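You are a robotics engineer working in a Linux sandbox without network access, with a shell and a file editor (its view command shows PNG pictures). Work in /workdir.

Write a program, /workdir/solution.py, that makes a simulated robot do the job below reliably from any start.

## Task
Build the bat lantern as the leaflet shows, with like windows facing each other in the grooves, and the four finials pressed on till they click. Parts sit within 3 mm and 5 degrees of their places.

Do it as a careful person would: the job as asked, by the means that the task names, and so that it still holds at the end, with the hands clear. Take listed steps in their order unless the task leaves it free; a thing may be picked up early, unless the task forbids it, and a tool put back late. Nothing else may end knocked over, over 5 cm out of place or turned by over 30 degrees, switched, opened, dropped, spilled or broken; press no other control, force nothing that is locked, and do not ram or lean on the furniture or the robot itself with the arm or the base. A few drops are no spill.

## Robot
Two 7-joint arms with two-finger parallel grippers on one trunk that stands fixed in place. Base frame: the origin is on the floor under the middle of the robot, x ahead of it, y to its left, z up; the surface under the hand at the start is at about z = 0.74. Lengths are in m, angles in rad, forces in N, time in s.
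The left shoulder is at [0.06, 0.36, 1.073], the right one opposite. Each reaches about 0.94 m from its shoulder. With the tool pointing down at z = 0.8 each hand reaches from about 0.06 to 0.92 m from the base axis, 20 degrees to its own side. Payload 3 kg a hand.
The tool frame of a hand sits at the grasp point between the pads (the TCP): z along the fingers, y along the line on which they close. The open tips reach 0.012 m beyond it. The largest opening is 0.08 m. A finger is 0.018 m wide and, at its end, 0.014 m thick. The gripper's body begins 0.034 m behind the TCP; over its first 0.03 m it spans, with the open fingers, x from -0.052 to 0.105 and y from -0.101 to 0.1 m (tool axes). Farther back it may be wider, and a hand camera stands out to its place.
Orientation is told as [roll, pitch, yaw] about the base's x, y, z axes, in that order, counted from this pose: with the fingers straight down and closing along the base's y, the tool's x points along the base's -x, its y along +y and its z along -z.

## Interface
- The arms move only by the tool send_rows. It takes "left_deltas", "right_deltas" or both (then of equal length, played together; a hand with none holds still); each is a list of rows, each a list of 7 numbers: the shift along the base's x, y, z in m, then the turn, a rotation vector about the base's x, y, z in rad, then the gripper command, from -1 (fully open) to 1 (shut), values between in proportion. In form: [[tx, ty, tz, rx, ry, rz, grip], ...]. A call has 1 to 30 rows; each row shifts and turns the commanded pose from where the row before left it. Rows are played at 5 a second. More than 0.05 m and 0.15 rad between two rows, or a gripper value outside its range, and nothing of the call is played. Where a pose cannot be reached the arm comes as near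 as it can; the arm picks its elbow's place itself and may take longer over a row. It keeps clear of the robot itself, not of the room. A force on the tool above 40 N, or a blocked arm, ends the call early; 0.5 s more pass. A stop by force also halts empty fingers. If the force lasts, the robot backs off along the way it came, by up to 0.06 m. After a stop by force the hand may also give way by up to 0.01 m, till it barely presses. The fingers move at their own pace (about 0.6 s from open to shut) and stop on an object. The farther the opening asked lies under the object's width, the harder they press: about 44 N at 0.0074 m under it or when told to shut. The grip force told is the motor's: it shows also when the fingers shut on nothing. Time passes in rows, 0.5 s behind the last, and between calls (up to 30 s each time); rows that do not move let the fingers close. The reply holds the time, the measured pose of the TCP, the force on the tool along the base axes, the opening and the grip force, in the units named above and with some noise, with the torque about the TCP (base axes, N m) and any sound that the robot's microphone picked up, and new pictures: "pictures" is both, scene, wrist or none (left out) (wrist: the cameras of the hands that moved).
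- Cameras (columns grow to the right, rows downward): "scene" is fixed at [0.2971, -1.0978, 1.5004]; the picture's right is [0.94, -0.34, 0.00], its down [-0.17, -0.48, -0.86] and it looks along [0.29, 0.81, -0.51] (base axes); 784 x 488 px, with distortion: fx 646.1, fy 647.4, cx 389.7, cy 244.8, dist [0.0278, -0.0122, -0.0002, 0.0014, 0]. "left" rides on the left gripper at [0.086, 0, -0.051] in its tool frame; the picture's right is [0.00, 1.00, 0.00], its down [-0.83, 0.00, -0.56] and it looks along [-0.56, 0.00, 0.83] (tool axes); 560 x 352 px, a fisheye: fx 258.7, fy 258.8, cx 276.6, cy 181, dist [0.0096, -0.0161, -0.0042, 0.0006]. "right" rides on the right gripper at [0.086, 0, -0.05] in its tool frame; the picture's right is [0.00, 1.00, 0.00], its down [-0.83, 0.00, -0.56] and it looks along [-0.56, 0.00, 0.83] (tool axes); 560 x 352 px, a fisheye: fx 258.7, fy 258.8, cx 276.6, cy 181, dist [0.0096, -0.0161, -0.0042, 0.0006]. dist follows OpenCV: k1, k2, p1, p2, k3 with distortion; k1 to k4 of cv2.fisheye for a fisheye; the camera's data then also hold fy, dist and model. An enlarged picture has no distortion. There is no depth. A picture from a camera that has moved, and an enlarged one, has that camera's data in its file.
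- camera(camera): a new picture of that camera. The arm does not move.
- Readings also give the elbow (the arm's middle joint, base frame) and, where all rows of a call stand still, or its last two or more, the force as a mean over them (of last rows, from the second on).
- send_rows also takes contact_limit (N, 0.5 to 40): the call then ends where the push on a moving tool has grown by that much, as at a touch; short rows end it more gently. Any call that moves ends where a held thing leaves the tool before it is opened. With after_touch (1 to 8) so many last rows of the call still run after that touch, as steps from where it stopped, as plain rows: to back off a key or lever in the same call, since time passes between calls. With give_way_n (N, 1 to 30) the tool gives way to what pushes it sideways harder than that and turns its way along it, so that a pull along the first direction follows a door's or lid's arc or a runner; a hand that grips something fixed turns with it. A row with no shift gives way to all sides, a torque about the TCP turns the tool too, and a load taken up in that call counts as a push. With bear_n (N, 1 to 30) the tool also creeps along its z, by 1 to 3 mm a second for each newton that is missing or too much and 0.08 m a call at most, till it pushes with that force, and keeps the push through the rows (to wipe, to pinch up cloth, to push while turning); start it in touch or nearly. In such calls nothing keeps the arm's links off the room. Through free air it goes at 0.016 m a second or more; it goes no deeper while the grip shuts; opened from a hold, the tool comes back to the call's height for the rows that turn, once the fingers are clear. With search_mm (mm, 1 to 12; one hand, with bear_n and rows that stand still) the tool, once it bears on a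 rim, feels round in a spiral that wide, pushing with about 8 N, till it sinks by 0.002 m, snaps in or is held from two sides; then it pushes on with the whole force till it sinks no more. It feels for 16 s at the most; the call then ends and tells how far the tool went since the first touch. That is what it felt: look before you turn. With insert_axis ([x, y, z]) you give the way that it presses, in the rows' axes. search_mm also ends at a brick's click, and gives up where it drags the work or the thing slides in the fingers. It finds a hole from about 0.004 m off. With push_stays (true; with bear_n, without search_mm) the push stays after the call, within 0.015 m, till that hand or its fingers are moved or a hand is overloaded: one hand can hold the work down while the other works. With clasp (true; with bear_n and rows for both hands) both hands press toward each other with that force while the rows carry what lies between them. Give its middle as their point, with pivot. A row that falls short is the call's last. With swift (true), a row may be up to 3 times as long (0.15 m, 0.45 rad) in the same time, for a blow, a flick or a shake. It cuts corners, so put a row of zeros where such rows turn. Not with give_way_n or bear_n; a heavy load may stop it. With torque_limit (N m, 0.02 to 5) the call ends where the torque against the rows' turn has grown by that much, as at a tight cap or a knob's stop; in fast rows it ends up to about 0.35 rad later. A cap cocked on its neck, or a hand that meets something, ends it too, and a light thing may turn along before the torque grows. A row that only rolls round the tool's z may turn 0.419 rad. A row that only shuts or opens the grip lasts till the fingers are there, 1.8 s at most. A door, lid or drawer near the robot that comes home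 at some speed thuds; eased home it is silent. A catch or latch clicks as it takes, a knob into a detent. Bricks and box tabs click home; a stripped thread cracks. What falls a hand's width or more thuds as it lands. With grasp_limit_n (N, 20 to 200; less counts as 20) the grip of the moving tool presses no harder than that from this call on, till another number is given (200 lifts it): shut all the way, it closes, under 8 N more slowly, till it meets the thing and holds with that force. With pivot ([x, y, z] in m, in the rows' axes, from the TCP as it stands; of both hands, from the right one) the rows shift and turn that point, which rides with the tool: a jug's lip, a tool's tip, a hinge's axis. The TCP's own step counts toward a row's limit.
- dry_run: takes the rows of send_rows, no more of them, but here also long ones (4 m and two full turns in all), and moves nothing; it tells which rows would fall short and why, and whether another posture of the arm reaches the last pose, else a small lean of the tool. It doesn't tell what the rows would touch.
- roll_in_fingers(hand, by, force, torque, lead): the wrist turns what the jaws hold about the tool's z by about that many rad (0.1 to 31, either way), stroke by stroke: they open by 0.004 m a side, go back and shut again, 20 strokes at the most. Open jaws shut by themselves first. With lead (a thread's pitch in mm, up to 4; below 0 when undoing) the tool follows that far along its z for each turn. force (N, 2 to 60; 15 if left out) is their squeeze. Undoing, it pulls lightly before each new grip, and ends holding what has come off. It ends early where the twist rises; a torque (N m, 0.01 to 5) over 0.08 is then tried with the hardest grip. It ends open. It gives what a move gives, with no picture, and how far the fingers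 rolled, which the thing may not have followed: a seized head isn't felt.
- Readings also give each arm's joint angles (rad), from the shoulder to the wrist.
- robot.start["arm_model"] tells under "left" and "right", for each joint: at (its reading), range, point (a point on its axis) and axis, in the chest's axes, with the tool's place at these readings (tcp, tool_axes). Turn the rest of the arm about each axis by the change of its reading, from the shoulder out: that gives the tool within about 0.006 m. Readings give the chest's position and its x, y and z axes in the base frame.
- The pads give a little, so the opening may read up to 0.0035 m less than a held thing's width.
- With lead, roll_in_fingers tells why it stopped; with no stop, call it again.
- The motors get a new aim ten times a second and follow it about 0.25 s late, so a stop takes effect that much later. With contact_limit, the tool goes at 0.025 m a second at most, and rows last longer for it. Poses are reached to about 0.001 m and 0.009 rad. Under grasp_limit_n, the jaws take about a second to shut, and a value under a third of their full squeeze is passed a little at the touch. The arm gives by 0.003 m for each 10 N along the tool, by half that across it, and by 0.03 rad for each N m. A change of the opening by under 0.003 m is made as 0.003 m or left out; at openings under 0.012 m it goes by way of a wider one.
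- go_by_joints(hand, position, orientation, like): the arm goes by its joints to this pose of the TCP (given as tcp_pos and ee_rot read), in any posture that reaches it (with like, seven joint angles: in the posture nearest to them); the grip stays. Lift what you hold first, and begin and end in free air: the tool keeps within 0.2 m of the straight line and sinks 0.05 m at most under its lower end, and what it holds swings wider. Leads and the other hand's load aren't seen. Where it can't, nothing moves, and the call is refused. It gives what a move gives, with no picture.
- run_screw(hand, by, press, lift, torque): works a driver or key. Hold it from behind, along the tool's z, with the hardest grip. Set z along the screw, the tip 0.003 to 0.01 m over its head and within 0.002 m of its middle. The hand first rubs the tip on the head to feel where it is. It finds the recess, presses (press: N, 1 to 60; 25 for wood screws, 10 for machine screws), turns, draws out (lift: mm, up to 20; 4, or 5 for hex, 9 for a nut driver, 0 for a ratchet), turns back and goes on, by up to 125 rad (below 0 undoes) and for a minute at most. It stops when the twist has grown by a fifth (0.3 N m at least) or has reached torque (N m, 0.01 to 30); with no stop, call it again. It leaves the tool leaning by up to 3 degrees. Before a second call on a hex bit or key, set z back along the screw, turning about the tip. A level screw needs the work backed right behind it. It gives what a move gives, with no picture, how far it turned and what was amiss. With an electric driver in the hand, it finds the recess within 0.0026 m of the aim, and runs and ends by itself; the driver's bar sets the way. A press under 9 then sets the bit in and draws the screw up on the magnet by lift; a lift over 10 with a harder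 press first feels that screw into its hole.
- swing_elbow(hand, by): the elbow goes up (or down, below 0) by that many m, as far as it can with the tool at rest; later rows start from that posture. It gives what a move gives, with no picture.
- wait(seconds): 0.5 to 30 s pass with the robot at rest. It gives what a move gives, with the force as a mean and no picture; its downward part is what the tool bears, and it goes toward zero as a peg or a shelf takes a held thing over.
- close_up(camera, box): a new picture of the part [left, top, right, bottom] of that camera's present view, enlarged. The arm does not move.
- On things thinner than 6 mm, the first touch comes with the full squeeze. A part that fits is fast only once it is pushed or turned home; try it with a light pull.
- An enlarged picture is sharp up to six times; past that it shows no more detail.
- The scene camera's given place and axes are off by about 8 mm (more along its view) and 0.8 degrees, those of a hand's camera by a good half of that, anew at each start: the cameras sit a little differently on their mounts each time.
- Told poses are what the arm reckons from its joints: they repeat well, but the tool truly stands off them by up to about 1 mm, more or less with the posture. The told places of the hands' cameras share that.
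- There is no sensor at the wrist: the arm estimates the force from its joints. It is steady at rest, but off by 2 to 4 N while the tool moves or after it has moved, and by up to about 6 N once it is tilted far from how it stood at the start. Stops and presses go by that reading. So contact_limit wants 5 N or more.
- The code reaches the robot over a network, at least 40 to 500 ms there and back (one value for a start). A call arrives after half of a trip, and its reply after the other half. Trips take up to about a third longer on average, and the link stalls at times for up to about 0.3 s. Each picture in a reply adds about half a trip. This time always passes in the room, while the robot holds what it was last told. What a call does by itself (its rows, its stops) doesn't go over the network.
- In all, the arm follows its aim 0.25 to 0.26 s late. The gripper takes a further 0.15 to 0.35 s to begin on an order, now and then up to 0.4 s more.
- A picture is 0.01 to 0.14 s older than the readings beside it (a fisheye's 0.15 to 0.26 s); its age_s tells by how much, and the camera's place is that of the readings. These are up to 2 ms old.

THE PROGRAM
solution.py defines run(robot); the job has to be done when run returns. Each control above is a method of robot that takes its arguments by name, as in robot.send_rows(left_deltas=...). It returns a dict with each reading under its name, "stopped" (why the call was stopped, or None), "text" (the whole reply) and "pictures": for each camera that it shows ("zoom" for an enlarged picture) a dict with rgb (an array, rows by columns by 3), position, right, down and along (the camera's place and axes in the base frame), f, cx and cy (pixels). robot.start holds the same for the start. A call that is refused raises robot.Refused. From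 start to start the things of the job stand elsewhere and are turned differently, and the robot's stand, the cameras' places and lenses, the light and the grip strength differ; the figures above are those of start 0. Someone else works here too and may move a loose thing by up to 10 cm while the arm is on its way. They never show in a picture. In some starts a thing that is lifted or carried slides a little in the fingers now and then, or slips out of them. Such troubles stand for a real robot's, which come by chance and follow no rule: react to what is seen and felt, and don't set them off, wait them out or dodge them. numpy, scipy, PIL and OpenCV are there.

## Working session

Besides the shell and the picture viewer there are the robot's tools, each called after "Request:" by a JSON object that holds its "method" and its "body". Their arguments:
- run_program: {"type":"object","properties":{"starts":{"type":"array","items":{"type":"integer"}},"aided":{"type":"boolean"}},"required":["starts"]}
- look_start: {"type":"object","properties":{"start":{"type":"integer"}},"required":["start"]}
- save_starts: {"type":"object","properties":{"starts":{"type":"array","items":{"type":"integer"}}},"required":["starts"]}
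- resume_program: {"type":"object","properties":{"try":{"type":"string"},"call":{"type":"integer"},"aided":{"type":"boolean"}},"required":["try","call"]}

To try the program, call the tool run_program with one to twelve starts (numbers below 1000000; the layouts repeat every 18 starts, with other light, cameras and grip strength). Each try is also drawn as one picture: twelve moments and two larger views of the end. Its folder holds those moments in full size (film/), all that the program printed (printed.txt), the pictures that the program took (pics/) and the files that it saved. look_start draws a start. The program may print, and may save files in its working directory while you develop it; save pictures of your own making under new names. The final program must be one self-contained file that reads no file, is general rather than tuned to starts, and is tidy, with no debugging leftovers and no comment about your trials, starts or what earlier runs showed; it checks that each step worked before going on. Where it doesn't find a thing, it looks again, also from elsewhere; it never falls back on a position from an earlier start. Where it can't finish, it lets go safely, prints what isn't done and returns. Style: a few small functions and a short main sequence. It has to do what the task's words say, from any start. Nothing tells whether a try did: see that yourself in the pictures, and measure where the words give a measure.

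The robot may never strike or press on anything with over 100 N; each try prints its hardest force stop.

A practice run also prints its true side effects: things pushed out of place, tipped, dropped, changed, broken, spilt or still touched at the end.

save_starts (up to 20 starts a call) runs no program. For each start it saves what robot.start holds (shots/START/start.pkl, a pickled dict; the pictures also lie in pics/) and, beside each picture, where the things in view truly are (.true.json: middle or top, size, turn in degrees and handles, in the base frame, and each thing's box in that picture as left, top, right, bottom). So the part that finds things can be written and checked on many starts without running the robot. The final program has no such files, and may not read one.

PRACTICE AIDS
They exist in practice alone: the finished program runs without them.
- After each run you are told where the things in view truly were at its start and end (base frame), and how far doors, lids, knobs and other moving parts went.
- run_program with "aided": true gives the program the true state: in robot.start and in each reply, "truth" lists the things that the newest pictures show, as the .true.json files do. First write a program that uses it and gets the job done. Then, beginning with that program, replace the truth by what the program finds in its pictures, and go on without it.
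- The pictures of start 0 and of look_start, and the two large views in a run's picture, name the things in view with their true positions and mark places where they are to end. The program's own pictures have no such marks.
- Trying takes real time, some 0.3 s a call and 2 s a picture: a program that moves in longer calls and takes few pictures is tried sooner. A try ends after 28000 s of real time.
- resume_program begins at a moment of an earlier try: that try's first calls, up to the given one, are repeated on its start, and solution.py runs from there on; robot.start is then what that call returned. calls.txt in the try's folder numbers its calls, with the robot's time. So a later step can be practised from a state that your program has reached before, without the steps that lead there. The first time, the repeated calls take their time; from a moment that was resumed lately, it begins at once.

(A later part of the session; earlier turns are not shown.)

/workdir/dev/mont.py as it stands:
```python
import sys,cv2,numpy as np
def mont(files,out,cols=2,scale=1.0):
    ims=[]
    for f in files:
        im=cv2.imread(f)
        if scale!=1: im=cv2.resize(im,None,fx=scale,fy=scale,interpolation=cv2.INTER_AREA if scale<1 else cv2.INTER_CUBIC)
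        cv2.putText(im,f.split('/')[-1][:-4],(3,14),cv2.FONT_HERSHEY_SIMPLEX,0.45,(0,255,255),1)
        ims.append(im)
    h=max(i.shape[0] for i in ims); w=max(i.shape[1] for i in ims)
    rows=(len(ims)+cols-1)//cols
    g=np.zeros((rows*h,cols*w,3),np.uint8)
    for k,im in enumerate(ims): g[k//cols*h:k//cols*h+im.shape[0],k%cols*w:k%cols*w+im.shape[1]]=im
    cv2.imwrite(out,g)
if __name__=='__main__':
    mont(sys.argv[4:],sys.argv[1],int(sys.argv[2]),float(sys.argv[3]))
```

```bash
cd /workdir; cat dev/logx.py; cat dev/sl.sh dev/sl2.sh dev/fa.sh; cat dev/st.py; cat /tmp/t10.py; cat dev/drop.py; cat /tmp/cfg.py; cat dev/p1.py
```

```text
# ======== development logging
import builtins, traceback, time, os, re, pickle
_LOG = open('log.txt', 'w'); _S = dict(n=0, truth=[], clock=0, depth=0, quiet=0)
def L(*a): builtins.print('%6.1f' % _S['clock'], *a, file=_LOG); _LOG.flush()
def print(*a): L('PRINT', *a); builtins.print(*a)
_N = {id(v): k for k, v in list(globals().items()) if isinstance(v, Shape)}
def _r(v, d=1): return np.round(np.asarray(v, float), d).tolist()
def _show(T): return '%s rpy%s' % (_r(T[:3, 3] / MM), _r(Rotation.from_matrix(T[:3, :3]).as_euler('xyz', degrees=True)))
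def _d(a, b): s = step_between(a, b); return '%s %s' % (_r(s[:3] / MM, 2), _r(s[3:] / DEG, 2))
def _overlay(view, shape, place, others, text):
    im = np.ascontiguousarray(np.asarray(view.lens['rgb'])[:, :, ::-1]).copy()
    px, ac, _, _ = outline(view, shape, place, others, np.eye(4))
    if len(px):
        off, s = edge_offsets(view, px, ac, 2)
        for p, o, ss in zip(px, off, s):
            cv2.circle(im, tuple(np.round(p * 16).astype(int).tolist()), 8, (0, 255, 0) if abs(o) < 1.2 and ss > 0.5 else (255, 0, 255), -1, cv2.LINE_AA, 4)
    cv2.putText(im, '%d %s' % (_S['n'], text), (4, 16), 0, 0.55, (0, 255, 255), 2)
    return cv2.resize(im, (im.shape[1] * 560 // im.shape[0], 560))
_TN = dict(BASE='lantern base', CANDLE='pillar candle', POST='grooved post', BAT='bat window', STAR='star window', FRAME='top frame', FINIAL='finial', ROOF='lantern roof')
def _truth(shape, place):
    c = moved(place, shape.middle); ts = [t for t in _S['truth'] if t['name'] == _TN.get(_N.get(id(shape), 'BASE'))]
    if not ts: return ''
    t = min(ts, key=lambda t: norm(t['centre'] - c)); return 'TRUTH d%s yaw %s tilt %s' % (_r((c - t['centre']) / MM), t['yaw'], t['tilt'])
_fit = fit
def _dump(name, thing):
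    with open(name, 'ab') as f: pickle.dump(thing, f)
def _names(things): return [(_N[id(s)], p) for s, p in things]
def _view(v): return dict(key=(_r(v.lens['position'], 4), round(v.lens['cx'], 1), round(v.lens['cy'], 1)), camera=v.camera, screens=_names(v.screens))
def _shares(shape, place, views, others):
    out = []
    for view in views:
        px, ac, _, _ = outline(view, shape, place, others, np.eye(4))
        if len(px) > 10:
            off, s = edge_offsets(view, px, ac, 2); out.append('%.2f/%d' % ((s * (abs(off) < 1.2)).mean(), len(px)))
        else: out.append('-')
    return ' '.join(out)
def _report(tag, shape, guess, place, share, views, others):
    _S['n'] += 1
    cv2.imwrite('f%03d.jpg' % _S['n'], np.hstack([_overlay(v, shape, place, others, '%s %.2f' % (_N.get(id(shape)), share)) for v in views]), [1, 85])
    L('   %s#%d' % (tag, _S['n']), _N.get(id(shape), 'LANTERN'), 'sh %.2f (%s)' % (share, _shares(shape, place, views, others)), 'moved', _d(guess, place), 'at', _show(place), _truth(shape, place))
def fit(shape, guess, views, spread, others=(), frame=None):
    place, share = _fit(shape, guess, views, spread, others, frame)
    if not _S['quiet']: _report('fit', shape, guess, place, share, views, others)
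    return place, share
def _quiet(f, *a):
    _S['quiet'] += 1
    try: return f(*a)
    finally: _S['quiet'] -= 1
_nof = fit_near_or_far
def fit_near_or_far(shape, guess, views, near, far, others, frame=None):
    place, share = _quiet(_nof, shape, guess, views, near, far, others, frame)
    if not _S['quiet']:
        _report('nof', shape, guess, place, share, views, others)
        if id(shape) in _N: _dump('fits.pkl', dict(n=_S['n'], who=traceback.extract_stack()[-3].name, shape=_N[id(shape)], guess=guess, views=[_view(v) for v in views], near=near, far=far, others=_names(others), frame=frame, place=place, share=share, truth=_S['truth']))
    return place, share
_best_guess = best_guess
def best_guess(shape, guesses, views, things):
    place, share = _quiet(_best_guess, shape, guesses, views, things)
    _report('rest%d' % len(guesses), shape, place, place, share, views, things)
    _dump('fits.pkl', dict(n=_S['n'], who='rest', shape=_N[id(shape)], views=[_view(v) for v in views], guesses=guesses, others=_names(things), place=place, share=share, truth=_S['truth']))
    return place, share
_T0, _CAP = time.time(), 3300
class _Robot:
    def __init__(self, robot): self._r = robot; self.start = robot.start; self.Refused = robot.Refused; _S['truth'] = robot.start.get('truth', [])
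    def __getattr__(self, name):
        def call(**kw):
            if time.time() - _T0 > _CAP: raise RuntimeError('real time cap')
            reply = getattr(self._r, name)(**kw)
            _S['calls'] = _S.get('calls', 0) + 1
            _S['clock'] = reply.get('clock', _S['clock']); _S['truth'] = reply.get('truth') or _S['truth']
            extra = [l for l in reply['text'].split('\n') if re.search('sound|hear|click|thud|since|slid|slip', l) and 'truth' not in l]
            if extra: L('      TEXT', [e[:200] for e in extra])
            return reply
        return call
_play = Arm.play
def _logged_play(self, waypoints, stride=0.04, rests=1, **options):
    reply = _play(self, waypoints, stride, rests, **options)
    if options and (options != {'contact_limit': 10} or len(waypoints) != 2) or reply['stopped'] or (waypoints and norm(step_between(waypoints[-1], self.tool)[:3]) > 0.002):
        L('      play', self.side[0], options, 'err', _d(waypoints[-1], self.tool) if waypoints else '', 'z %.1f' % (self.tool[2, 3] / MM), 'F', reply[self.side + '_wrist_force'], 'w', self.opening, re.sub(r' \(\w+ hand\): the force on the tool', '', reply['stopped'] or '')[:60].replace('changed by as much as was asked; the comm', 'touch'))
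    return reply
Arm.play = _logged_play
def _wrap(cls, name, before=None, after=None):
    inner = getattr(cls, name)
    def outer(self, *a, **k):
        if before: L(name, before(self, *a, **k))
        out = inner(self, *a, **k)
        if after: L('  ->', name, after(self, out, *a, **k))
        return out
    setattr(cls, name, outer)
def _plan(part, pl):
    if pl is None: return 'NONE ' + part.kind.name
    tool = grasp(part.place @ pl.turn, part.shape, pl.grip); put = pl.goal @ inv(part.place @ pl.turn) @ tool
    f = lambda t: '%d/%d' % (np.arctan2(-t[1, 0], -t[0, 0]) / DEG, np.copysign(tilt(t), t[2, 0]))
    return f"{part.kind.name} w{pl.grip.width/MM:.0f} {pl.arm.side} {f(tool)}>{f(put)} {'seat' if pl.seats else 'aside'} cost {pl.cost:.1f} goal {_r(pl.goal[:3,3]/MM,0)}"
def _wrapf(name, before=None, after=None):
    inner = globals()[name]
    def outer(*a, **k):
        if before: L(name, before(*a, **k))
        out = inner(*a, **k)
        if after and (text := after(out, *a, **k)): L('  ->', name, text)
        return out
    globals()[name] = outer
def _state(s, p, due):
    arms = [{k: (v if k != 'lens' else {**v, 'rgb': np.asarray(v['rgb']).shape}) for k, v in vars(a).items() if k not in ('robot', 'part')} for a in s.arms]
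    parts = [dict(place=q.place, last_seen=q.last_seen, seated=q.seated, snapped=q.snapped, grasps=q.grasps, tries=q.tries - (q is p)) for q in s.parts]
    _dump('states.pkl', dict(call=_S.get('calls', 0), arms=arms, parts=parts, board=s.board, working=[s.arms.index(a) for a in s.working], name=p.kind.name))
    return '=========== %s #%d try %d call %d' % (p.kind.name, s.parts.index(p), p.tries, _S.get('calls', 0))
_wrapf('advance', _state, lambda o, b, p, due: 'SEATED' if p.seated else 'off %.1f' % (apart(p.shape, p.place, b.seat_of(p)) / MM) if p.place is not None and b.over_base(p.middle()) else '')
_wrapf('plan_for', None, lambda o, b, p, *a: _plan(p, o) if traceback.extract_stack()[-4].name != 'shut_in_later' and traceback.extract_stack()[-3].name != 'shut_in_later' else '')
_wrapf('best_sweep', None, lambda o, *a: o and '%s %s pull %s' % (o[0].side, _show(o[1]), _r(o[2] / MM)))
_wrapf('pick', None, lambda o, b, p, pl: 'w %.4f' % pl.arm.opening)
_wrapf('aim', None, lambda o, b, arm, *a: 'goal ' + _show(o) + ' hold ' + _show(arm.hold))
_wrapf('push_in', None, lambda o, arm, goal: '%s off %s' % (o, _d(goal, arm.tool @ arm.hold)))
_wrapf('slide_in', None, lambda o, arm, goal, *a: '%s off %s' % (o, _d(goal, arm.tool @ arm.hold)))
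_wrap(Bench, 'find_board', None, lambda s, o, g: _show(o) + ' moved ' + _d(g, o))
_wrap(Bench, 'search', lambda s, ps, *a: [p.kind.name for p in ps])
_wrap(Arm, 'calibrate', None, lambda s, o, *a: 'mount ' + _show(s.mount) + ' base ' + _show(o) + _truth(BASE, o))
_run = run
def run(robot):
    t0 = time.time()
    try: _run(_Robot(robot))
    except Exception: L(traceback.format_exc()); builtins.print(traceback.format_exc()[-700:])
    L('END real %.0f s cpu %.0f' % (time.time() - t0, time.process_time()))
#!/bin/bash
# sl.sh run : short log
grep -E "advance|PRINT|DROPPED|TEXT|plan_for|best_sweep|SKIPPED|END|Error" /workdir/runs/$1/log.txt | sed 's/=========== //; s/  -> //' | cut -c1-${2:-150}
#!/bin/bash
# compact log from the first drop on
grep -E "advance ==|PRINT|DROPPED|plan_for|best_sweep|Error|SEATED" /workdir/runs/$1/log.txt | grep -v "NONE" | sed -E 's/ *advance =========== /|/; s/^ *[0-9.]+//; s/ *-> //; s/plan_for //; s/advance //; s/ try / t/; s/ call / c/; s/window/w/g; s/ rpy\[[^]]*\]//; s/\.[0-9]+([],])/\1/g; s/PRINT/!/' | tr '\n' ' ' | sed 's/|/\n/g' | awk '/DROPPED|slipped/{f=1} f' | cut -c1-${2:-170}
#!/bin/bash
# fa.sh run call : the fit picture just before a call's advance
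n=$(awk -v c="call $2\$" '$0 ~ c {print last; exit} /(nof|rest[0-9]*)#/ && !/LANTERN/ {match($0,/#[0-9]+/); last=substr($0,RSTART+1,RLENGTH-1)}' /workdir/runs/$1/log.txt); printf "/workdir/runs/$1/f%03d.jpg " $n
exec(open('/workdir/dev/p1.py').read().split("if __name__")[0])
def states(run):
    f=open(f'/workdir/runs/{run}/states.pkl','rb')
    while True:
        try: yield pickle.load(f)
        except EOFError: return
def bench_at(run,call):
    st=next(s for s in states(run) if s['call']==call); b=Bench.__new__(Bench); b.arms=[]; b.parts=lantern_parts()
    for d in st['arms']:
        a=Arm.__new__(Arm); vars(a).update(d,robot=None,part=None); a.lens['rgb']=np.zeros(a.lens['rgb'],np.uint8); b.arms.append(a)
    for q,d in zip(b.parts,st['parts']): vars(q).update(d)
    b.base,b.board,b.working=b.parts[0],st['board'],[b.arms[i] for i in st['working']]
    return b
exec(open('/tmp/t5.py').read().split("import re")[0])
for c in (577,598,754):
  try:
    b=bench_at('020_start61',c); p=b.parts[15]; print(tilt(p.place),p.place[2,2],np.round(p.middle(),3)); print(one(('020_start61',c,15)))
  except Exception as e: print(c,e)

# ======== dev harness: lets go of chosen parts on the way, to practise the recovery
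_DR = dict(rnd=None, done=set())
_hplay = Arm.play
def _dropping(self, waypoints, stride=0.04, rests=1, **options):
    if _DR['rnd'] is None: _DR['rnd'] = np.random.default_rng(int(abs(self.robot.start['left_tcp_pos'][0]) * 1e4 + abs(self.robot.start['right_tcp_pos'][1]) * 1e7) + _DROP_SEED)
    rnd, part = _DR['rnd'], self.part
    if part and id(part) not in _DR['done'] and traceback.extract_stack()[-2].name == 'travel':
        _DR['done'].add(id(part))
        if rnd.uniform() < _DROP.get(part.kind.name, 0):
            pts = np.array([self.tool[:3, 3]] + [w[:3, 3] for w in waypoints]); cum = np.r_[0, np.cumsum(norm(np.diff(pts, axis=0), axis=1))]
            s = rnd.uniform(0.03, 1) * cum[-1]; k = np.searchsorted(cum, s) - 1
            a = ([self.tool] + list(waypoints))[k]; st = step_between(a, waypoints[k]) * (s - cum[k]) / (cum[k + 1] - cum[k])
            last = pose(turn=st[3:]) @ a; last[:3, 3] = a[:3, 3] + st[:3]
            _hplay(self, list(waypoints[:k]) + [last], stride, 0)
            self.part, part.last_seen = None, self.tool @ self.hold
            self.set_opening(self.width + 0.012)
            L('DROPPED', part.kind.name, _show(part.last_seen), 'frac %.2f' % (s / cum[-1]))
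            raise Trouble(f"the {part.kind.name} was let fall")
    return _hplay(self, waypoints, stride, rests, **options)
Arm.play = _dropping
_DROP_SEED = 3
_DROP = {'post': 0.12, 'finial': 0.08, 'top frame': 0.4, 'roof': 0.4, 'candle': 0.3}
_adv = advance
def advance(bench, part, due):
    if part.shape is BAT and not _DR.get('pushed') and _DR['rnd'].uniform() < 0.35:
        point = moved(bench.board, np.array([-10 + 11.2 + 16, 235, 2.5]) * MM)
        for arm, tool in pokes(bench.arms, [(point, 0)], [0]):
            if crowding(arm, tool, 0, bench.things(), 0.746, 0.04) < 6:
                L('MATTEST'); poke(bench, arm, tool)
                arm.play([tool, pose(-0.04 * X) @ tool], 4 * MM, contact_limit=5.5)
                arm.play([pose(5 * MM * X) @ arm.tool, raised(arm.tool, 0.05)], 0.01)
                bench.follow_board()
                break
    if part.shape is BAT: _DR['pushed'] = True
    return _adv(bench, part, due)
exec(open('/workdir/dev/vis.py').read())
class Fake: pass
def truth_of(s):
    seen=[]
    for c in ('scene','left','right'):
        j=json.load(open(f'/workdir/shots/{s}/pics/000_{c}.true.json')); j=j if isinstance(j,list) else j.get('things',j)
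        for t in j:
            if not any(norm(np.subtract(t['centre'],u['centre']))<0.003 for u in seen): seen.append(t)
    return seen
def bench_of(s,rand=None):
    r=Fake(); r.start=pickle.load(open(f'/workdir/shots/{s}/start.pkl','rb')); b=Bench(r); T=truth_of(s)
    t=[t for t in T if t['name']=='lantern base'][0]
    b.board=pose([*t['centre'][:2],0.746],Z*(t['yaw']+90)*DEG); b.base.place=b.board; b.base.seated=True
    for p in b.parts:
        if p.holder is not None: p.place=b.board@p.holder
    for n,k in (('pillar candle','candle'),('finial','finial'),('lantern roof','roof')):
        for t,p in zip([t for t in T if t['name']==n],[p for p in b.parts if p.kind.name==k]):
            R=spin(Z,t['yaw']-90 if rand is None else rand.uniform(0,360))@LYING if t['tilt']>45 else spin(Z,t['yaw'])
            P=pose([*t['centre'][:2],0])@R@pose(-p.shape.middle); p.place=raised(P,b.floor(P[:3,3])-lowest([(p.shape,P)]))
    return b
def desc(part,pl):
    tool=grasp(part.place@pl.turn,part.shape,pl.grip); put=pl.goal@inv(part.place@pl.turn)@tool
    f=lambda t: '%d/%d'%(np.arctan2(-t[1,0],-t[0,0])/DEG,np.copysign(tilt(t),t[2,0]))
    return f"{part.kind.name[:3]}{'E' if pl.grip.width>.06 else ''}:{pl.arm.side[0]}{f(tool)}>{f(put)}{'' if pl.seats else '*'}({pl.cost:.1f})"
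if __name__=='__main__':
  for s in map(int,sys.argv[1:]):
    b=bench_of(s); out=[]; t0=time.time()
    for p in b.parts:
        if p.place is None: p.seated=True; out.append('-'+p.kind.name[:3])
    while (pd:=next_part(b))[0] and pd[0].tries<4:
        p,due=pd
        p.tries+=1; pl=plan_for(b,p,due,b.things(p))
        if pl is None: out.append('NONE:'+p.kind.name+str(np.round((inv(b.board)@p.place)[:2,3]*1000))); 
        elif pl.seats: out.append(desc(p,pl) if pl.cost>5 else p.kind.name[0]); p.place=b.seat_of(p); p.seated=True
        else:
            out.append(desc(p,pl)); g=pl.goal; rest = pose(g[:3, 3], np.cross(g[:3, 2], Z) * (tilt(g) < 30)) @ pose(-g[:3, 3]) @ g
            p.place=raised(rest,b.floor(rest[:3,3])-lowest([(p.shape,rest)]))
        if pl is None and p.tries>=2: p.seated=True; p.place=None
    print(s,round(time.time()-t0,1),' '.join(out))
```

```bash
cd /workdir; ls runs | tail -30; grep -n "roof" runs/020_start61/log.txt | head -80 | cut -c1-200
```

```text
018_start42
018_start43
018_start44
018_start45
018_start46
018_start47
019_start38
019_start41
019_start44
019_start45
019_start48
019_start49
019_start50
019_start51
019_start52
019_start53
019_start54
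019_start55
020_start56
020_start57
020_start58
020_start59
020_start60
020_start61
020_start62
020_start63
020_start64
020_start65
020_start66
020_start67
42:  60.0 search ['candle', 'roof']
420:1074.5 advance =========== roof #15 try 1 call 551
421:1074.5   -> plan_for roof w13 right 53/-8>4/0 seat cost 2.7 goal [654.0, -12.0, 854.0]
425:1098.4 DROPPED roof [655.1, -40.4, 905.5] rpy[0.5, 0.4, 9.0] frac 0.90
426:1098.4 PRINT the roof was let fall
427:1100.8 advance =========== roof #15 try 2 call 564
428:1100.8 search ['roof']
432:1115.9 advance =========== roof #15 try 3 call 577
433:1115.9 search ['roof']
445:1171.8 advance =========== roof #15 try 4 call 598
446:1171.8 search ['roof']
450:1187.7 advance =========== roof #15 try 5 call 611
451:1187.7 search ['roof']
455:1203.2 advance =========== roof #15 try 6 call 624
456:1203.2 search ['roof']
460:1218.8 advance =========== roof #15 try 7 call 637
461:1218.8 search ['roof']
465:1234.4 advance =========== roof #15 try 8 call 650
466:1234.4 search ['roof']
470:1250.0 advance =========== roof #15 try 9 call 663
471:1250.0 search ['roof']
475:1265.5 advance =========== roof #15 try 10 call 676
476:1265.5 search ['roof']
480:1280.9 advance =========== roof #15 try 11 call 689
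481:1280.9 search ['roof']
485:1296.5 advance =========== roof #15 try 12 call 702
486:1296.5 search ['roof']
490:1311.9 advance =========== roof #15 try 13 call 715
491:1311.9 search ['roof']
495:1327.2 advance =========== roof #15 try 14 call 728
496:1327.2 search ['roof']
500:1342.5 advance =========== roof #15 try 15 call 741
501:1342.5 search ['roof']
505:1358.2 advance =========== roof #15 try 16 call 754
506:1358.2 search ['roof']
510:1373.6 advance =========== roof #15 try 17 call 767
511:1373.6 search ['roof']
515:1388.9 advance =========== roof #15 try 18 call 780
516:1388.9 search ['roof']
520:1404.5 advance =========== roof #15 try 19 call 793
521:1404.5 search ['roof']
525:1420.0 advance =========== roof #15 try 20 call 806
526:1420.0 search ['roof']
530:1435.5 advance =========== roof #15 try 21 call 819
531:1435.5 search ['roof']
535:1451.1 advance =========== roof #15 try 22 call 832
536:1451.1 search ['roof']
540:1466.7 advance =========== roof #15 try 23 call 845
541:1466.7 search ['roof']
546:1482.2 advance =========== roof #15 try 24 call 858
547:1482.2   -> plan_for NONE roof
557:1533.8 advance =========== roof #15 try 25 call 873
558:1533.8 search ['roof']
578:1621.2 advance =========== roof #15 try 26 call 909
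579:1621.2   -> plan_for NONE roof
589:1657.5 advance =========== roof #15 try 27 call 922
590:1657.5 search ['roof']
604:1718.2 advance =========== roof #15 try 28 call 948
605:1718.2   -> plan_for NONE roof
615:1755.5 advance =========== roof #15 try 29 call 962
616:1755.5 search ['roof']
624:1789.1 advance =========== roof #15 try 30 call 979
625:1789.1   -> plan_for NONE roof
635:1826.5 advance =========== roof #15 try 31 call 993
636:1826.5 search ['roof']
644:1860.0 advance =========== roof #15 try 32 call 1010
645:1860.0   -> plan_for NONE roof
655:1902.9 advance =========== roof #15 try 33 call 1025
656:1902.9 search ['roof']
660:1920.9 advance =========== roof #15 try 34 call 1038
661:1920.9   -> plan_for NONE roof
671:1956.8 advance =========== roof #15 try 35 call 1052
672:1956.8 search ['roof']
680:1991.8 advance =========== roof #15 try 36 call 1069
681:1991.8   -> plan_for NONE roof
691:2028.3 advance =========== roof #15 try 37 call 1083
692:2028.3 search ['roof']
700:2062.8 advance =========== roof #15 try 38 call 1100
701:2062.8   -> plan_for NONE roof
711:2093.2 advance =========== roof #15 try 39 call 1113
```

```bash
cd /workdir; sed -n 420,462p runs/020_start61/log.txt | cut -c1-230; sed -n 540,590p runs/020_start61/log.txt | cut -c1-230
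```

```text
1074.5 advance =========== roof #15 try 1 call 551
1074.5   -> plan_for roof w13 right 53/-8>4/0 seat cost 2.7 goal [654.0, -12.0, 854.0]
1082.3    nof#218 ROOF sh 0.83 (0.82/520) moved [0.4, -0.32, 0.55] [-0.3, 0.03, 0.31] at [670.9, -370.3, 746.4] rpy[5.3, -6.6, 54.0] TRUTH d[0.1, -0.1, 0.7] yaw -126.0 tilt 8
1089.3       play r {'contact_limit': 7} err [-0.02, -0.11, 0.2] [0.17, 0.13, -0.04] z 796.1 F [1.9, -1.4, -0.3] w 0.0236 
1093.1   -> pick w 0.0118
1098.4 DROPPED roof [655.1, -40.4, 905.5] rpy[0.5, 0.4, 9.0] frac 0.90
1098.4 PRINT the roof was let fall
1100.8 advance =========== roof #15 try 2 call 564
1100.8 search ['roof']
1104.0    nof#219 LANTERN sh 0.89 (0.89/3198) moved [0.75, -0.27, 1.22] [-0.0, -0.01, -0.03] at [654.6, -12.5, 747.4] rpy[-0.0, -0.0, 4.6] TRUTH d[0.6, -0.5, 1.4] yaw -85.0 tilt 0
1104.0    rest3#220 ROOF sh 0.67 (0.67/186 -) moved [0.0, 0.0, 0.0] [0.0, 0.0, 0.0] at [714.2, -72.4, 748.7] rpy[-0.2, 3.0, 8.1] TRUTH d[59.5, -31.1, -111.8] yaw -171.0 tilt 0
1115.9    nof#221 ROOF sh 0.30 (0.30/380 0.30/466) moved [0.63, -0.55, -0.38] [0.03, 0.63, 0.89] at [715.6, -73.1, 747.0] rpy[-0.1, 3.6, 9.0] TRUTH d[61.2, -31.9, -113.5] yaw -171.0 tilt 0
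1115.9 advance =========== roof #15 try 3 call 577
1115.9 search ['roof']
1121.1    nof#222 LANTERN sh 0.89 (0.89/3197) moved [0.72, -0.24, 1.2] [-0.0, -0.02, -0.01] at [654.6, -12.4, 747.3] rpy[-0.0, -0.0, 4.6] TRUTH d[0.6, -0.4, 1.3] yaw -85.0 tilt 0
1121.1    rest1#223 ROOF sh 0.38 (0.38/323 -) moved [0.0, 0.0, 0.0] [0.0, 0.0, 0.0] at [723.5, -68.1, 748.2] rpy[-3.9, 4.4, 10.5] TRUTH d[69.1, -25.0, -112.4] yaw -171.0 tilt 0
1121.1    nof#224 LANTERN sh 0.88 (0.88/3197) moved [0.72, -0.23, 1.26] [-0.0, -0.02, -0.01] at [654.6, -12.4, 747.4] rpy[-0.0, -0.0, 4.6] TRUTH d[0.6, -0.4, 1.4] yaw -85.0 tilt 0
1121.1    rest3#225 ROOF sh 0.49 (0.50/237 -) moved [0.0, 0.0, 0.0] [0.0, 0.0, 0.0] at [665.9, -8.8, 761.1] rpy[-1.0, -2.0, 8.6] TRUTH d[9.0, 32.5, -99.4] yaw -171.0 tilt 0
1121.1    nof#226 LANTERN sh 0.89 (0.89/3197) moved [0.73, -0.24, 1.23] [-0.0, -0.02, -0.01] at [654.6, -12.4, 747.4] rpy[-0.0, -0.0, 4.6] TRUTH d[0.6, -0.4, 1.4] yaw -85.0 tilt 0
1121.1    rest168#227 ROOF sh 0.72 (0.73/181 -) moved [0.0, 0.0, 0.0] [0.0, 0.0, 0.0] at [655.6, -13.4, 811.3] rpy[158.0, -10.8, 5.7] TRUTH d[5.0, 18.6, -98.0] yaw -171.0 tilt 0
1121.1    nof#228 LANTERN sh 0.88 (0.88/3197) moved [0.76, -0.24, 1.22] [-0.0, -0.02, -0.02] at [654.6, -12.4, 747.4] rpy[-0.0, -0.0, 4.6] TRUTH d[0.6, -0.4, 1.4] yaw -85.0 tilt 0
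1121.1    rest3#229 ROOF sh 0.40 (0.40/407 -) moved [0.0, 0.0, 0.0] [0.0, 0.0, 0.0] at [690.5, -72.5, 748.8] rpy[-1.6, -8.3, 64.2] TRUTH d[32.2, -34.5, -112.0] yaw -171.0 tilt 0
1121.1    nof#230 LANTERN sh 0.89 (0.89/3197) moved [0.74, -0.26, 1.23] [-0.0, -0.02, -0.02] at [654.6, -12.4, 747.4] rpy[-0.0, -0.0, 4.6] TRUTH d[0.6, -0.4, 1.4] yaw -85.0 tilt 0
1121.1    rest168#231 ROOF sh 0.73 (0.72/479 -) moved [0.0, 0.0, 0.0] [0.0, 0.0, 0.0] at [685.2, -85.2, 778.5] rpy[95.8, 3.8, -170.5] TRUTH d[25.2, -19.2, -110.1] yaw -171.0 tilt 0
1171.8    nof#232 ROOF sh 0.37 (0.45/288 0.32/491) moved [0.35, -0.97, -0.27] [-0.27, -0.27, 0.43] at [685.5, -86.2, 778.2] rpy[96.1, 4.0, -170.0] TRUTH d[25.3, -20.2, -110.5] yaw -171.0 tilt 0
1171.8 advance =========== roof #15 try 4 call 598
1171.8 search ['roof']
1177.2    nof#233 LANTERN sh 0.89 (0.89/3197) moved [0.74, -0.27, 1.21] [-0.0, -0.02, -0.02] at [654.6, -12.5, 747.3] rpy[-0.0, -0.0, 4.6] TRUTH d[0.6, -0.5, 1.3] yaw -85.0 tilt 0
1177.2    rest1#234 ROOF sh 0.70 (0.70/486 -) moved [0.0, 0.0, 0.0] [0.0, 0.0, 0.0] at [699.6, -92.2, 782.4] rpy[102.0, 5.7, -169.7] TRUTH d[39.6, -26.6, -108.9] yaw -171.0 tilt 0
1187.7    nof#235 ROOF sh 0.52 (0.73/482 0.31/496) moved [-2.01, 4.5, 0.1] [2.86, 1.18, -0.13] at [697.4, -87.6, 782.9] rpy[99.0, 5.0, -170.2] TRUTH d[37.4, -21.8, -107.1] yaw -171.0 tilt 0
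1187.7 advance =========== roof #15 try 5 call 611
1187.7 search ['roof']
1193.0    nof#236 LANTERN sh 0.89 (0.89/3198) moved [0.79, -0.17, 1.21] [0.0, -0.02, -0.01] at [654.6, -12.4, 747.3] rpy[-0.0, -0.0, 4.6] TRUTH d[0.6, -0.4, 1.3] yaw -85.0 tilt 0
1193.0    rest1#237 ROOF sh 0.73 (0.73/501 -) moved [0.0, 0.0, 0.0] [0.0, 0.0, 0.0] at [696.7, -87.9, 781.8] rpy[98.9, 4.9, -170.2] TRUTH d[36.8, -22.1, -108.1] yaw -171.0 tilt 0
1203.2    nof#238 ROOF sh 0.53 (0.73/501 0.34/503) moved [0.07, -2.08, -0.27] [-1.12, -2.09, 0.31] at [696.8, -90.0, 781.5] rpy[100.4, 6.7, -169.7] TRUTH d[36.9, -24.2, -109.1] yaw -171.0 tilt 0
1203.2 advance =========== roof #15 try 6 call 624
1203.2 search ['roof']
1208.5    nof#239 LANTERN sh 0.89 (0.89/3198) moved [0.74, -0.22, 1.2] [-0.0, -0.02, -0.02] at [654.6, -12.4, 747.3] rpy[-0.0, -0.0, 4.6] TRUTH d[0.6, -0.4, 1.3] yaw -85.0 tilt 0
1208.5    rest1#240 ROOF sh 0.74 (0.74/501 -) moved [0.0, 0.0, 0.0] [0.0, 0.0, 0.0] at [696.9, -89.7, 784.0] rpy[100.4, 7.1, -169.6] TRUTH d[36.9, -23.9, -106.6] yaw -171.0 tilt 0
1218.8    nof#241 ROOF sh 0.51 (0.72/483 0.31/501) moved [-0.77, 0.81, 0.49] [0.5, 0.94, -0.19] at [696.1, -88.9, 784.5] rpy[99.7, 6.3, -169.9] TRUTH d[36.1, -23.0, -105.8] yaw -171.0 tilt 0
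1218.8 advance =========== roof #15 try 7 call 637
1218.8 search ['roof']
1224.1    nof#242 LANTERN sh 0.89 (0.89/3197) moved [0.74, -0.24, 1.23] [-0.0, -0.02, -0.02] at [654.6, -12.4, 747.4] rpy[-0.0, -0.0, 4.6] TRUTH d[0.6, -0.4, 1.4] yaw -85.0 tilt 0
1466.7 advance =========== roof #15 try 23 call 845
1466.7 search ['roof']
1471.9    nof#290 LANTERN sh 0.89 (0.89/3198) moved [0.76, -0.25, 1.2] [-0.0, -0.02, -0.02] at [654.6, -12.4, 747.3] rpy[-0.0, -0.0, 4.6] TRUTH d[0.6, -0.4, 1.3] yaw -85.0 tilt 0
1471.9    rest1#291 ROOF sh 0.77 (0.77/474 -) moved [0.0, 0.0, 0.0] [0.0, 0.0, 0.0] at [690.6, -88.7, 791.9] rpy[100.4, 18.2, -167.7] TRUTH d[30.6, -22.9, -98.4] yaw -171.0 tilt 0
1482.2    nof#292 ROOF sh 0.55 (0.79/472 0.33/507) moved [-0.55, -0.14, 0.05] [-0.27, 0.5, -0.07] at [690.0, -88.8, 792.0] rpy[100.6, 17.6, -167.7] TRUTH d[30.1, -23.0, -98.5] yaw -171.0 tilt 0
1482.2   -> advance off 112.8
1482.2 advance =========== roof #15 try 24 call 858
1482.2   -> plan_for NONE roof
1482.2   -> best_sweep right [683.2, -80.5, 832.1] rpy[180.0, 45.0, -90.0] pull [-0.0, -120.0, 0.0]
1509.1       play r {'contact_limit': 7} err [0.26, 0.21, -0.42] [0.32, 0.2, -0.01] z 831.7 F [2.8, -2.7, 2.3] w 0.0 
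1516.9       play r {'contact_limit': 5.5} err [-0.54, -0.29, -0.72] [-0.42, 0.29, 0.01] z 831.4 F [2.3, -0.9, 0.6] w 0.0 
1533.8    fit#293 BOARD sh 0.92 (0.93/1400 0.91/1422) moved [-0.27, 0.45, -0.05] [-0.01, 0.01, -0.05] at [653.0, -10.3, 745.8] rpy[-0.0, 0.0, 2.7] 
1533.8    fit#294 BOARD sh 0.92 (0.93/1400 0.91/1422) moved [-0.27, 0.45, -0.05] [-0.01, 0.01, -0.05] at [653.0, -10.3, 745.8] rpy[-0.0, 0.0, 2.7] 
1533.8    fit#295 BOARD sh 0.92 (0.93/1400 0.91/1422) moved [-0.27, 0.45, -0.05] [-0.01, 0.01, -0.05] at [653.0, -10.3, 745.8] rpy[-0.0, 0.0, 2.7] 
1533.8    fit#296 BOARD sh 0.92 (0.93/1400 0.91/1422) moved [-0.27, 0.45, -0.05] [-0.01, 0.01, -0.05] at [653.0, -10.3, 745.8] rpy[-0.0, 0.0, 2.7] 
1533.8    fit#297 BOARD sh 0.92 (0.93/1400 0.91/1422) moved [-0.27, 0.45, -0.06] [-0.01, 0.01, -0.05] at [653.0, -10.3, 745.8] rpy[-0.0, 0.0, 2.7] 
1533.8   -> find_board [653.0, -10.3, 745.8] rpy[-0.0, 0.0, 2.7] moved [-0.27, 0.45, -0.06] [-0.01, 0.01, -0.05]
1533.8 advance =========== roof #15 try 25 call 873
1533.8 search ['roof']
1539.2    nof#298 LANTERN sh 0.92 (0.92/3181) moved [-1.93, 6.14, 0.58] [-0.01, -0.01, 0.06] at [651.9, -6.1, 746.7] rpy[-0.0, -0.0, 4.7] TRUTH d[-1.1, -0.0, 0.7] yaw -85.0 tilt 0
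1539.2    rest1#299 ROOF sh 0.34 (0.36/452 0.32/640) moved [0.0, 0.0, 0.0] [0.0, 0.0, 0.0] at [701.7, -208.0, 790.9] rpy[105.5, 16.3, -149.5] TRUTH d[65.9, -81.8, 17.4] yaw 86.0 tilt 132
1539.2    nof#300 LANTERN sh 0.92 (0.92/3181) moved [-1.76, 6.32, 0.51] [-0.01, -0.01, 0.09] at [652.1, -5.9, 746.6] rpy[-0.0, -0.0, 4.7] TRUTH d[-0.9, 0.1, 0.6] yaw -85.0 tilt 0
1539.2    rest3#301 ROOF sh 0.45 (0.36/436 0.52/452) moved [0.0, 0.0, 0.0] [0.0, 0.0, 0.0] at [630.1, -79.1, 741.2] rpy[-2.5, -4.7, 26.4] TRUTH d[2.7, 24.9, -0.4] yaw 86.0 tilt 132
1539.2    nof#302 LANTERN sh 0.92 (0.92/3181) moved [-1.42, 6.49, 0.13] [-0.01, -0.01, 0.08] at [652.4, -5.7, 746.3] rpy[-0.0, -0.0, 4.7] TRUTH d[-0.6, 0.3, 0.3] yaw -85.0 tilt 0
1539.2    rest168#303 ROOF sh 0.55 (0.62/594 0.47/499) moved [0.0, 0.0, 0.0] [0.0, 0.0, 0.0] at [633.9, -69.0, 787.4] rpy[124.4, -41.0, -19.3] TRUTH d[10.9, 12.0, 9.5] yaw 86.0 tilt 132
1565.2    nof#304 LANTERN sh 0.92 (0.92/3181) moved [-1.71, 6.17, 0.48] [-0.01, -0.02, 0.06] at [652.1, -6.0, 746.6] rpy[-0.0, -0.0, 4.7] TRUTH d[-0.9, -0.0, 0.6] yaw -85.0 tilt 0
1565.2    rest1#305 ROOF sh 0.32 (0.23/522 0.40/631) moved [0.0, 0.0, 0.0] [0.0, 0.0, 0.0] at [685.6, -209.5, 789.2] rpy[101.5, 18.6, -174.1] TRUTH d[59.7, -80.4, 17.4] yaw 86.0 tilt 132
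1565.2    nof#306 LANTERN sh 0.93 (0.93/3181) moved [-1.88, 6.23, 0.66] [-0.01, -0.01, 0.09] at [652.0, -6.0, 746.8] rpy[-0.0, -0.0, 4.7] TRUTH d[-1.0, 0.0, 0.8] yaw -85.0 tilt 0
1565.2    rest3#307 ROOF sh 0.44 (0.39/307 0.48/376) moved [0.0, 0.0, 0.0] [0.0, 0.0, 0.0] at [612.9, -110.4, 746.6] rpy[3.9, 6.6, -3.0] TRUTH d[-9.3, -8.3, 4.9] yaw 86.0 tilt 132
1565.2    nof#308 LANTERN sh 0.92 (0.92/3181) moved [-1.89, 6.11, 0.69] [-0.01, -0.02, 0.1] at [652.0, -6.1, 746.8] rpy[-0.0, -0.0, 4.7] TRUTH d[-1.0, -0.1, 0.8] yaw -85.0 tilt 0
1565.2    rest168#309 ROOF sh 0.60 (0.79/355 0.51/623) moved [0.0, 0.0, 0.0] [0.0, 0.0, 0.0] at [615.0, -90.3, 779.1] rpy[134.2, -14.4, 11.5] TRUTH d[-2.1, -3.3, -5.1] yaw 86.0 tilt 132
1593.4    nof#310 LANTERN sh 0.92 (0.92/3198) moved [0.38, 5.23, 0.58] [-0.01, -0.01, 0.06] at [654.2, -7.0, 746.7] rpy[-0.0, -0.0, 4.7] TRUTH d[1.2, -1.0, 0.7] yaw -85.0 tilt 0
1593.4    rest1#311 ROOF sh 0.35 (0.33/553 0.42/267) moved [0.0, 0.0, 0.0] [0.0, 0.0, 0.0] at [687.7, -205.2, 791.9] rpy[102.5, 16.1, -176.0] TRUTH d[62.5, -76.3, 19.6] yaw 86.0 tilt 132
1593.4    nof#312 LANTERN sh 0.92 (0.92/3197) moved [0.29, 5.41, 0.71] [-0.01, -0.02, 0.07] at [654.1, -6.8, 746.8] rpy[-0.0, -0.0, 4.7] TRUTH d[1.1, -0.8, 0.8] yaw -85.0 tilt 0
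1593.4    rest3#313 ROOF sh 0.40 (0.42/486 0.38/309) moved [0.0, 0.0, 0.0] [0.0, 0.0, 0.0] at [620.2, -102.5, 745.9] rpy[-2.1, 4.1, 3.3] TRUTH d[-3.1, 2.6, 4.3] yaw 86.0 tilt 132
1593.4    nof#314 LANTERN sh 0.93 (0.93/3198) moved [0.29, 5.33, 0.64] [-0.01, -0.02, 0.06] at [654.1, -6.9, 746.8] rpy[-0.0, -0.0, 4.7] TRUTH d[1.1, -0.9, 0.8] yaw -85.0 tilt 0
1593.4    rest168#315 ROOF sh 0.79 (0.73/566 0.86/379) moved [0.0, 0.0, 0.0] [0.0, 0.0, 0.0] at [614.2, -88.6, 786.9] rpy[134.5, -17.6, 13.4] TRUTH d[-1.3, -1.0, 2.8] yaw 86.0 tilt 132
1621.2    nof#316 ROOF sh 0.71 (0.74/494 0.69/613) moved [1.09, 1.3, -3.41] [0.39, -0.01, -0.07] at [615.3, -87.3, 783.5] rpy[134.9, -17.7, 13.2] TRUTH d[-0.2, 0.4, -0.7] yaw 86.0 tilt 132
1621.2 advance =========== roof #15 try 26 call 909
1621.2   -> plan_for NONE roof
1621.2   -> best_sweep right [662.7, -93.3, 817.6] rpy[-180.0, 15.0, -90.0] pull [-72.4, -19.4, 0.0]
1636.8       play r {'contact_limit': 7} err [-0.17, 0.17, -0.34] [-0.27, 0.28, -0.03] z 817.3 F [2.0, 0.9, 0.0] w 0.0 
1641.7       play r {'contact_limit': 5.5} err [0.37, -0.01, 0.36] [0.13, -0.11, -0.02] z 818.0 F [2.6, 0.9, 0.6] w 0.0 
1657.5    fit#317 BOARD sh 0.90 (0.92/1399 0.89/1425) moved [-0.27, 0.35, -0.13] [-0.01, 0.01, -0.06] at [653.0, -10.4, 745.7] rpy[-0.0, 0.0, 2.7] 
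1657.5    fit#318 BOARD sh 0.90 (0.92/1399 0.89/1425) moved [-0.27, 0.35, -0.13] [-0.01, 0.01, -0.06] at [653.0, -10.4, 745.7] rpy[-0.0, 0.0, 2.7] 
1657.5    fit#319 BOARD sh 0.90 (0.92/1399 0.89/1425) moved [-0.26, 0.35, -0.13] [-0.01, 0.01, -0.06] at [653.0, -10.4, 745.7] rpy[-0.0, 0.0, 2.7] 
1657.5    fit#320 BOARD sh 0.90 (0.92/1399 0.89/1425) moved [-0.27, 0.35, -0.13] [-0.01, 0.01, -0.06] at [653.0, -10.4, 745.7] rpy[-0.0, 0.0, 2.7] 
1657.5    fit#321 BOARD sh 0.90 (0.92/1399 0.89/1425) moved [-0.27, 0.35, -0.13] [-0.01, 0.01, -0.06] at [653.0, -10.4, 745.7] rpy[-0.0, 0.0, 2.7] 
1657.5   -> find_board [653.0, -10.4, 745.7] rpy[-0.0, 0.0, 2.7] moved [-0.27, 0.35, -0.13] [-0.01, 0.01, -0.06]
1657.5 advance =========== roof #15 try 27 call 922
1657.5 search ['roof']
```

```bash
cd /workdir; R=runs/020_start61; python3 dev/mont.py /tmp/m.jpg 2 0.7 $R/f220.jpg $R/f221.jpg $R/f231.jpg $R/f232.jpg $R/f316.jpg; cat /tmp/t5.py | head -40
```

```text
import os; os.environ['OMP_NUM_THREADS']=os.environ['OPENBLAS_NUM_THREADS']='1'
exec(open('/workdir/dev/st.py').read())
def settle(b,p):
    p.last_seen,place=p.place,p.place; p.place=None; p.place=b.sunk(p)
    if gap([(p.shape,p.place)],b.things(p))>0.002 and abs(p.place[2,1])<0.999:
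        n=p.place[:3,1]*np.sign(p.place[2,1]); ax=np.cross(n,Z); R=pose(turn=unit(ax)*np.arccos(n[2]))@p.place; c=p.middle(); c[2]=b.floor(c); Q=resting(p.shape,R,c)
        if gap([(p.shape,raised(Q,MM))],b.things(p))>0: p.place=Q
def one(a):
    run,call,i=a; b=bench_at(run,call); p=b.parts[i]; out=[]; t0=time.time()
    for k in range(5):
        th=b.things(p); pl=plan_for(b,p,True,th)
        if pl is None:
            w=best_sweep(b.arms,p,th,b.floor(p.middle()))
            if w is None: out.append('NONE'); break
            top=gap(hand(w[1],0),[(p.shape,p.place)])<0; out.append('T'*int(top)+'sw%d,h%d'%(tilt(w[1]),(lowest(hand(w[1],0)[:2])-b.floor(p.middle()))*1e3)+str(np.round(w[2][:2]*1000).astype(int))); p.grasps.append(w[1]); p.place=pose((w[2]-0.012*unit(w[2]))*(0.3 if top else 1))@p.place; settle(b,p); continue
        out.append(desc(p,pl))
        if pl.seats or (pl.grip.width<.01 and pl.cost>40): break
        p.grasps.append(grasp(p.place@pl.turn,p.shape,pl.grip)); p.place=pl.goal
    return '%s %d %.0fs '%(run[-2:],call,time.time()-t0)+' '.join(out)
import re
jobs=[('018_start41',339,6)]
for s,calls in {36:[186],38:[181,247,330],39:[238,351],41:[537,881,924],42:[377,667],43:[281],44:[320,399,494],45:[251,473,570],47:[302,335]}.items():
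    txt=open(f'/workdir/runs/018_start{s}/log.txt').read()
    jobs+=[(f'018_start{s}',c,int(re.search(r'#(\d+) try \d+ call %d\n'%c,txt).group(1))) for c in calls]
from multiprocessing import Pool
with Pool(2) as pool:
    for r in pool.imap(one,jobs): print(r,flush=True)
```

View /tmp/m.jpg

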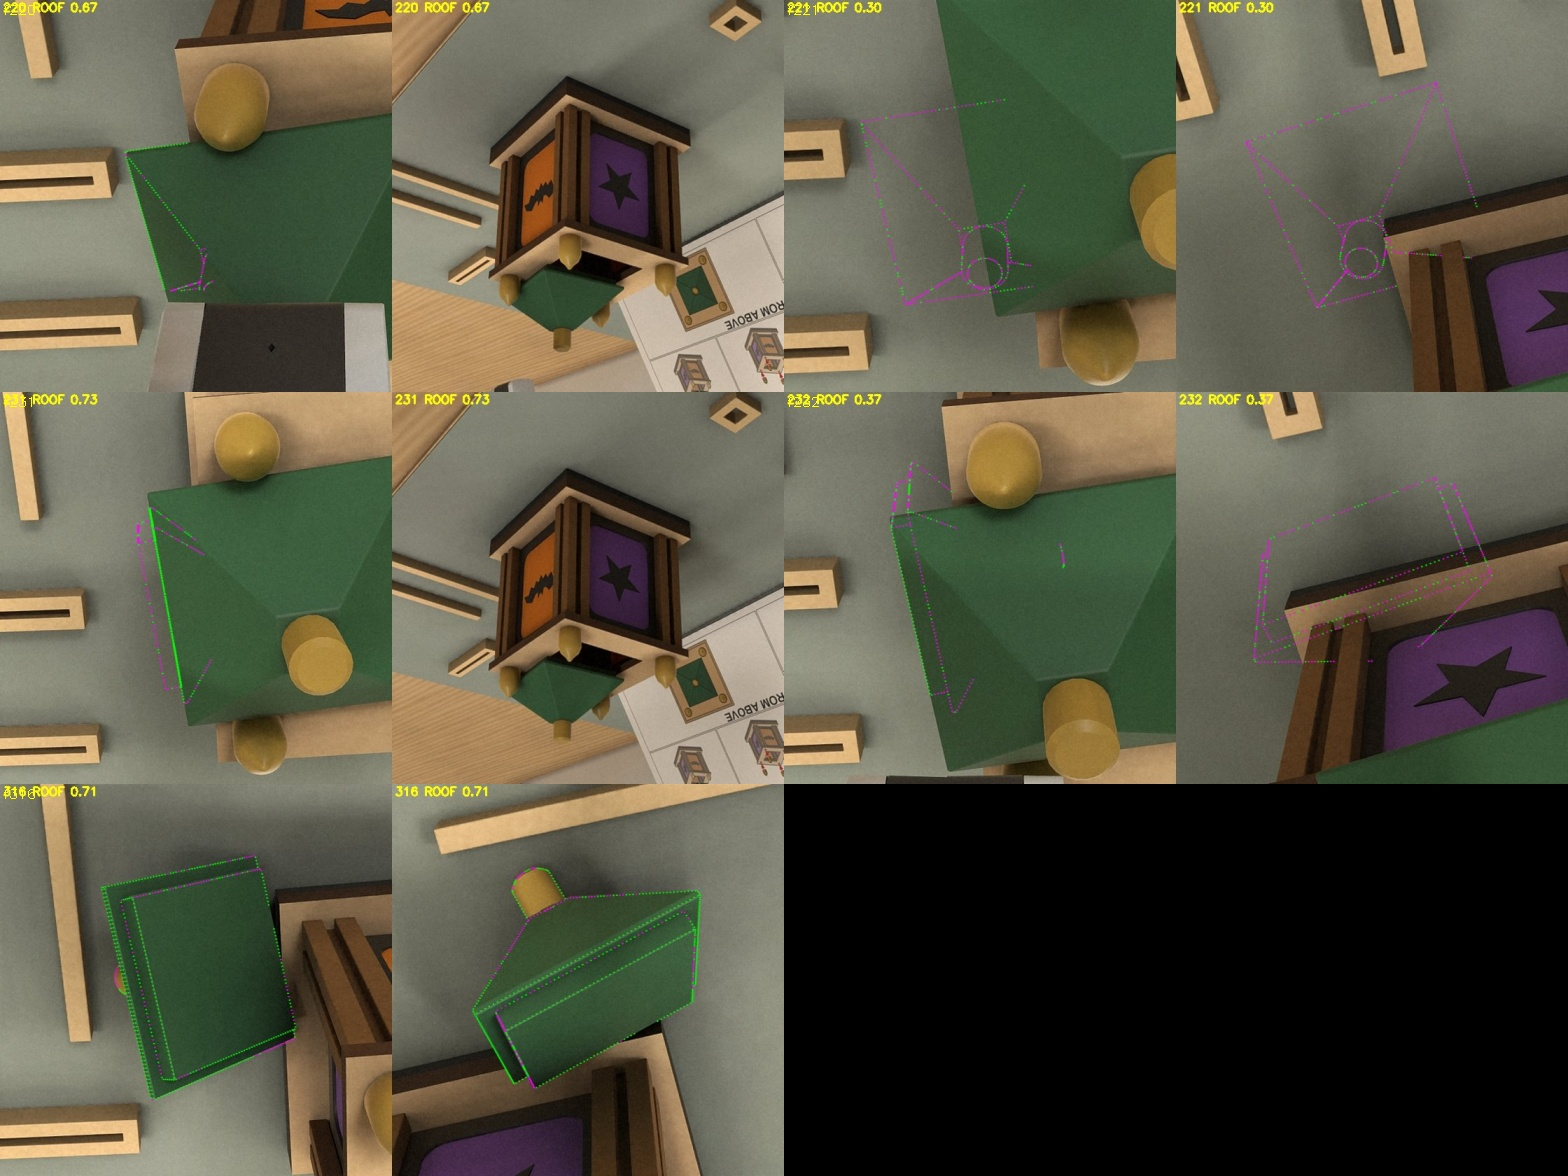

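```bash
cd /workdir; grep -H "slipped" runs/0*/log.txt | sed 's/runs\///; s/\/log.txt//' | awk '{print $1,$4,$5,$6,$7}' | head -70; cat dev/ed.py
```

```text
012_start5: the post slipped out
013_start7: the post slipped out
014_start2: the star window slipped
014_start5: the roof slipped out
014_start7: the finial slipped out
016_start31: the post slipped out
016_start31: the post slipped out
016_start32: the post slipped out
016_start32:1388.6 finial slipped out of
018_start41: the post slipped out
018_start41: the post slipped out
018_start44: the post slipped out
019_start38: the post slipped out
019_start41: the bat window slipped
020_start58: the post slipped out
020_start58:1271.4 roof slipped out of
020_start61: the finial slipped out
def sub(f,a,b):
    f='/workdir/src/'+f if '/' not in f else f
    s=open(f).read(); assert s.count(a)==1,(f,a,s.count(a)); open(f,'w').write(s.replace(a,b))
def between(f,a,b,new):
    f='/workdir/src/'+f if '/' not in f else f
    s=open(f).read(); assert s.count(a)==1,(f,a,s.count(a)); i=s.index(a); j=s.index(b,i+1) if b else len(s); open(f,'w').write(s[:i]+new+s[j:])
```

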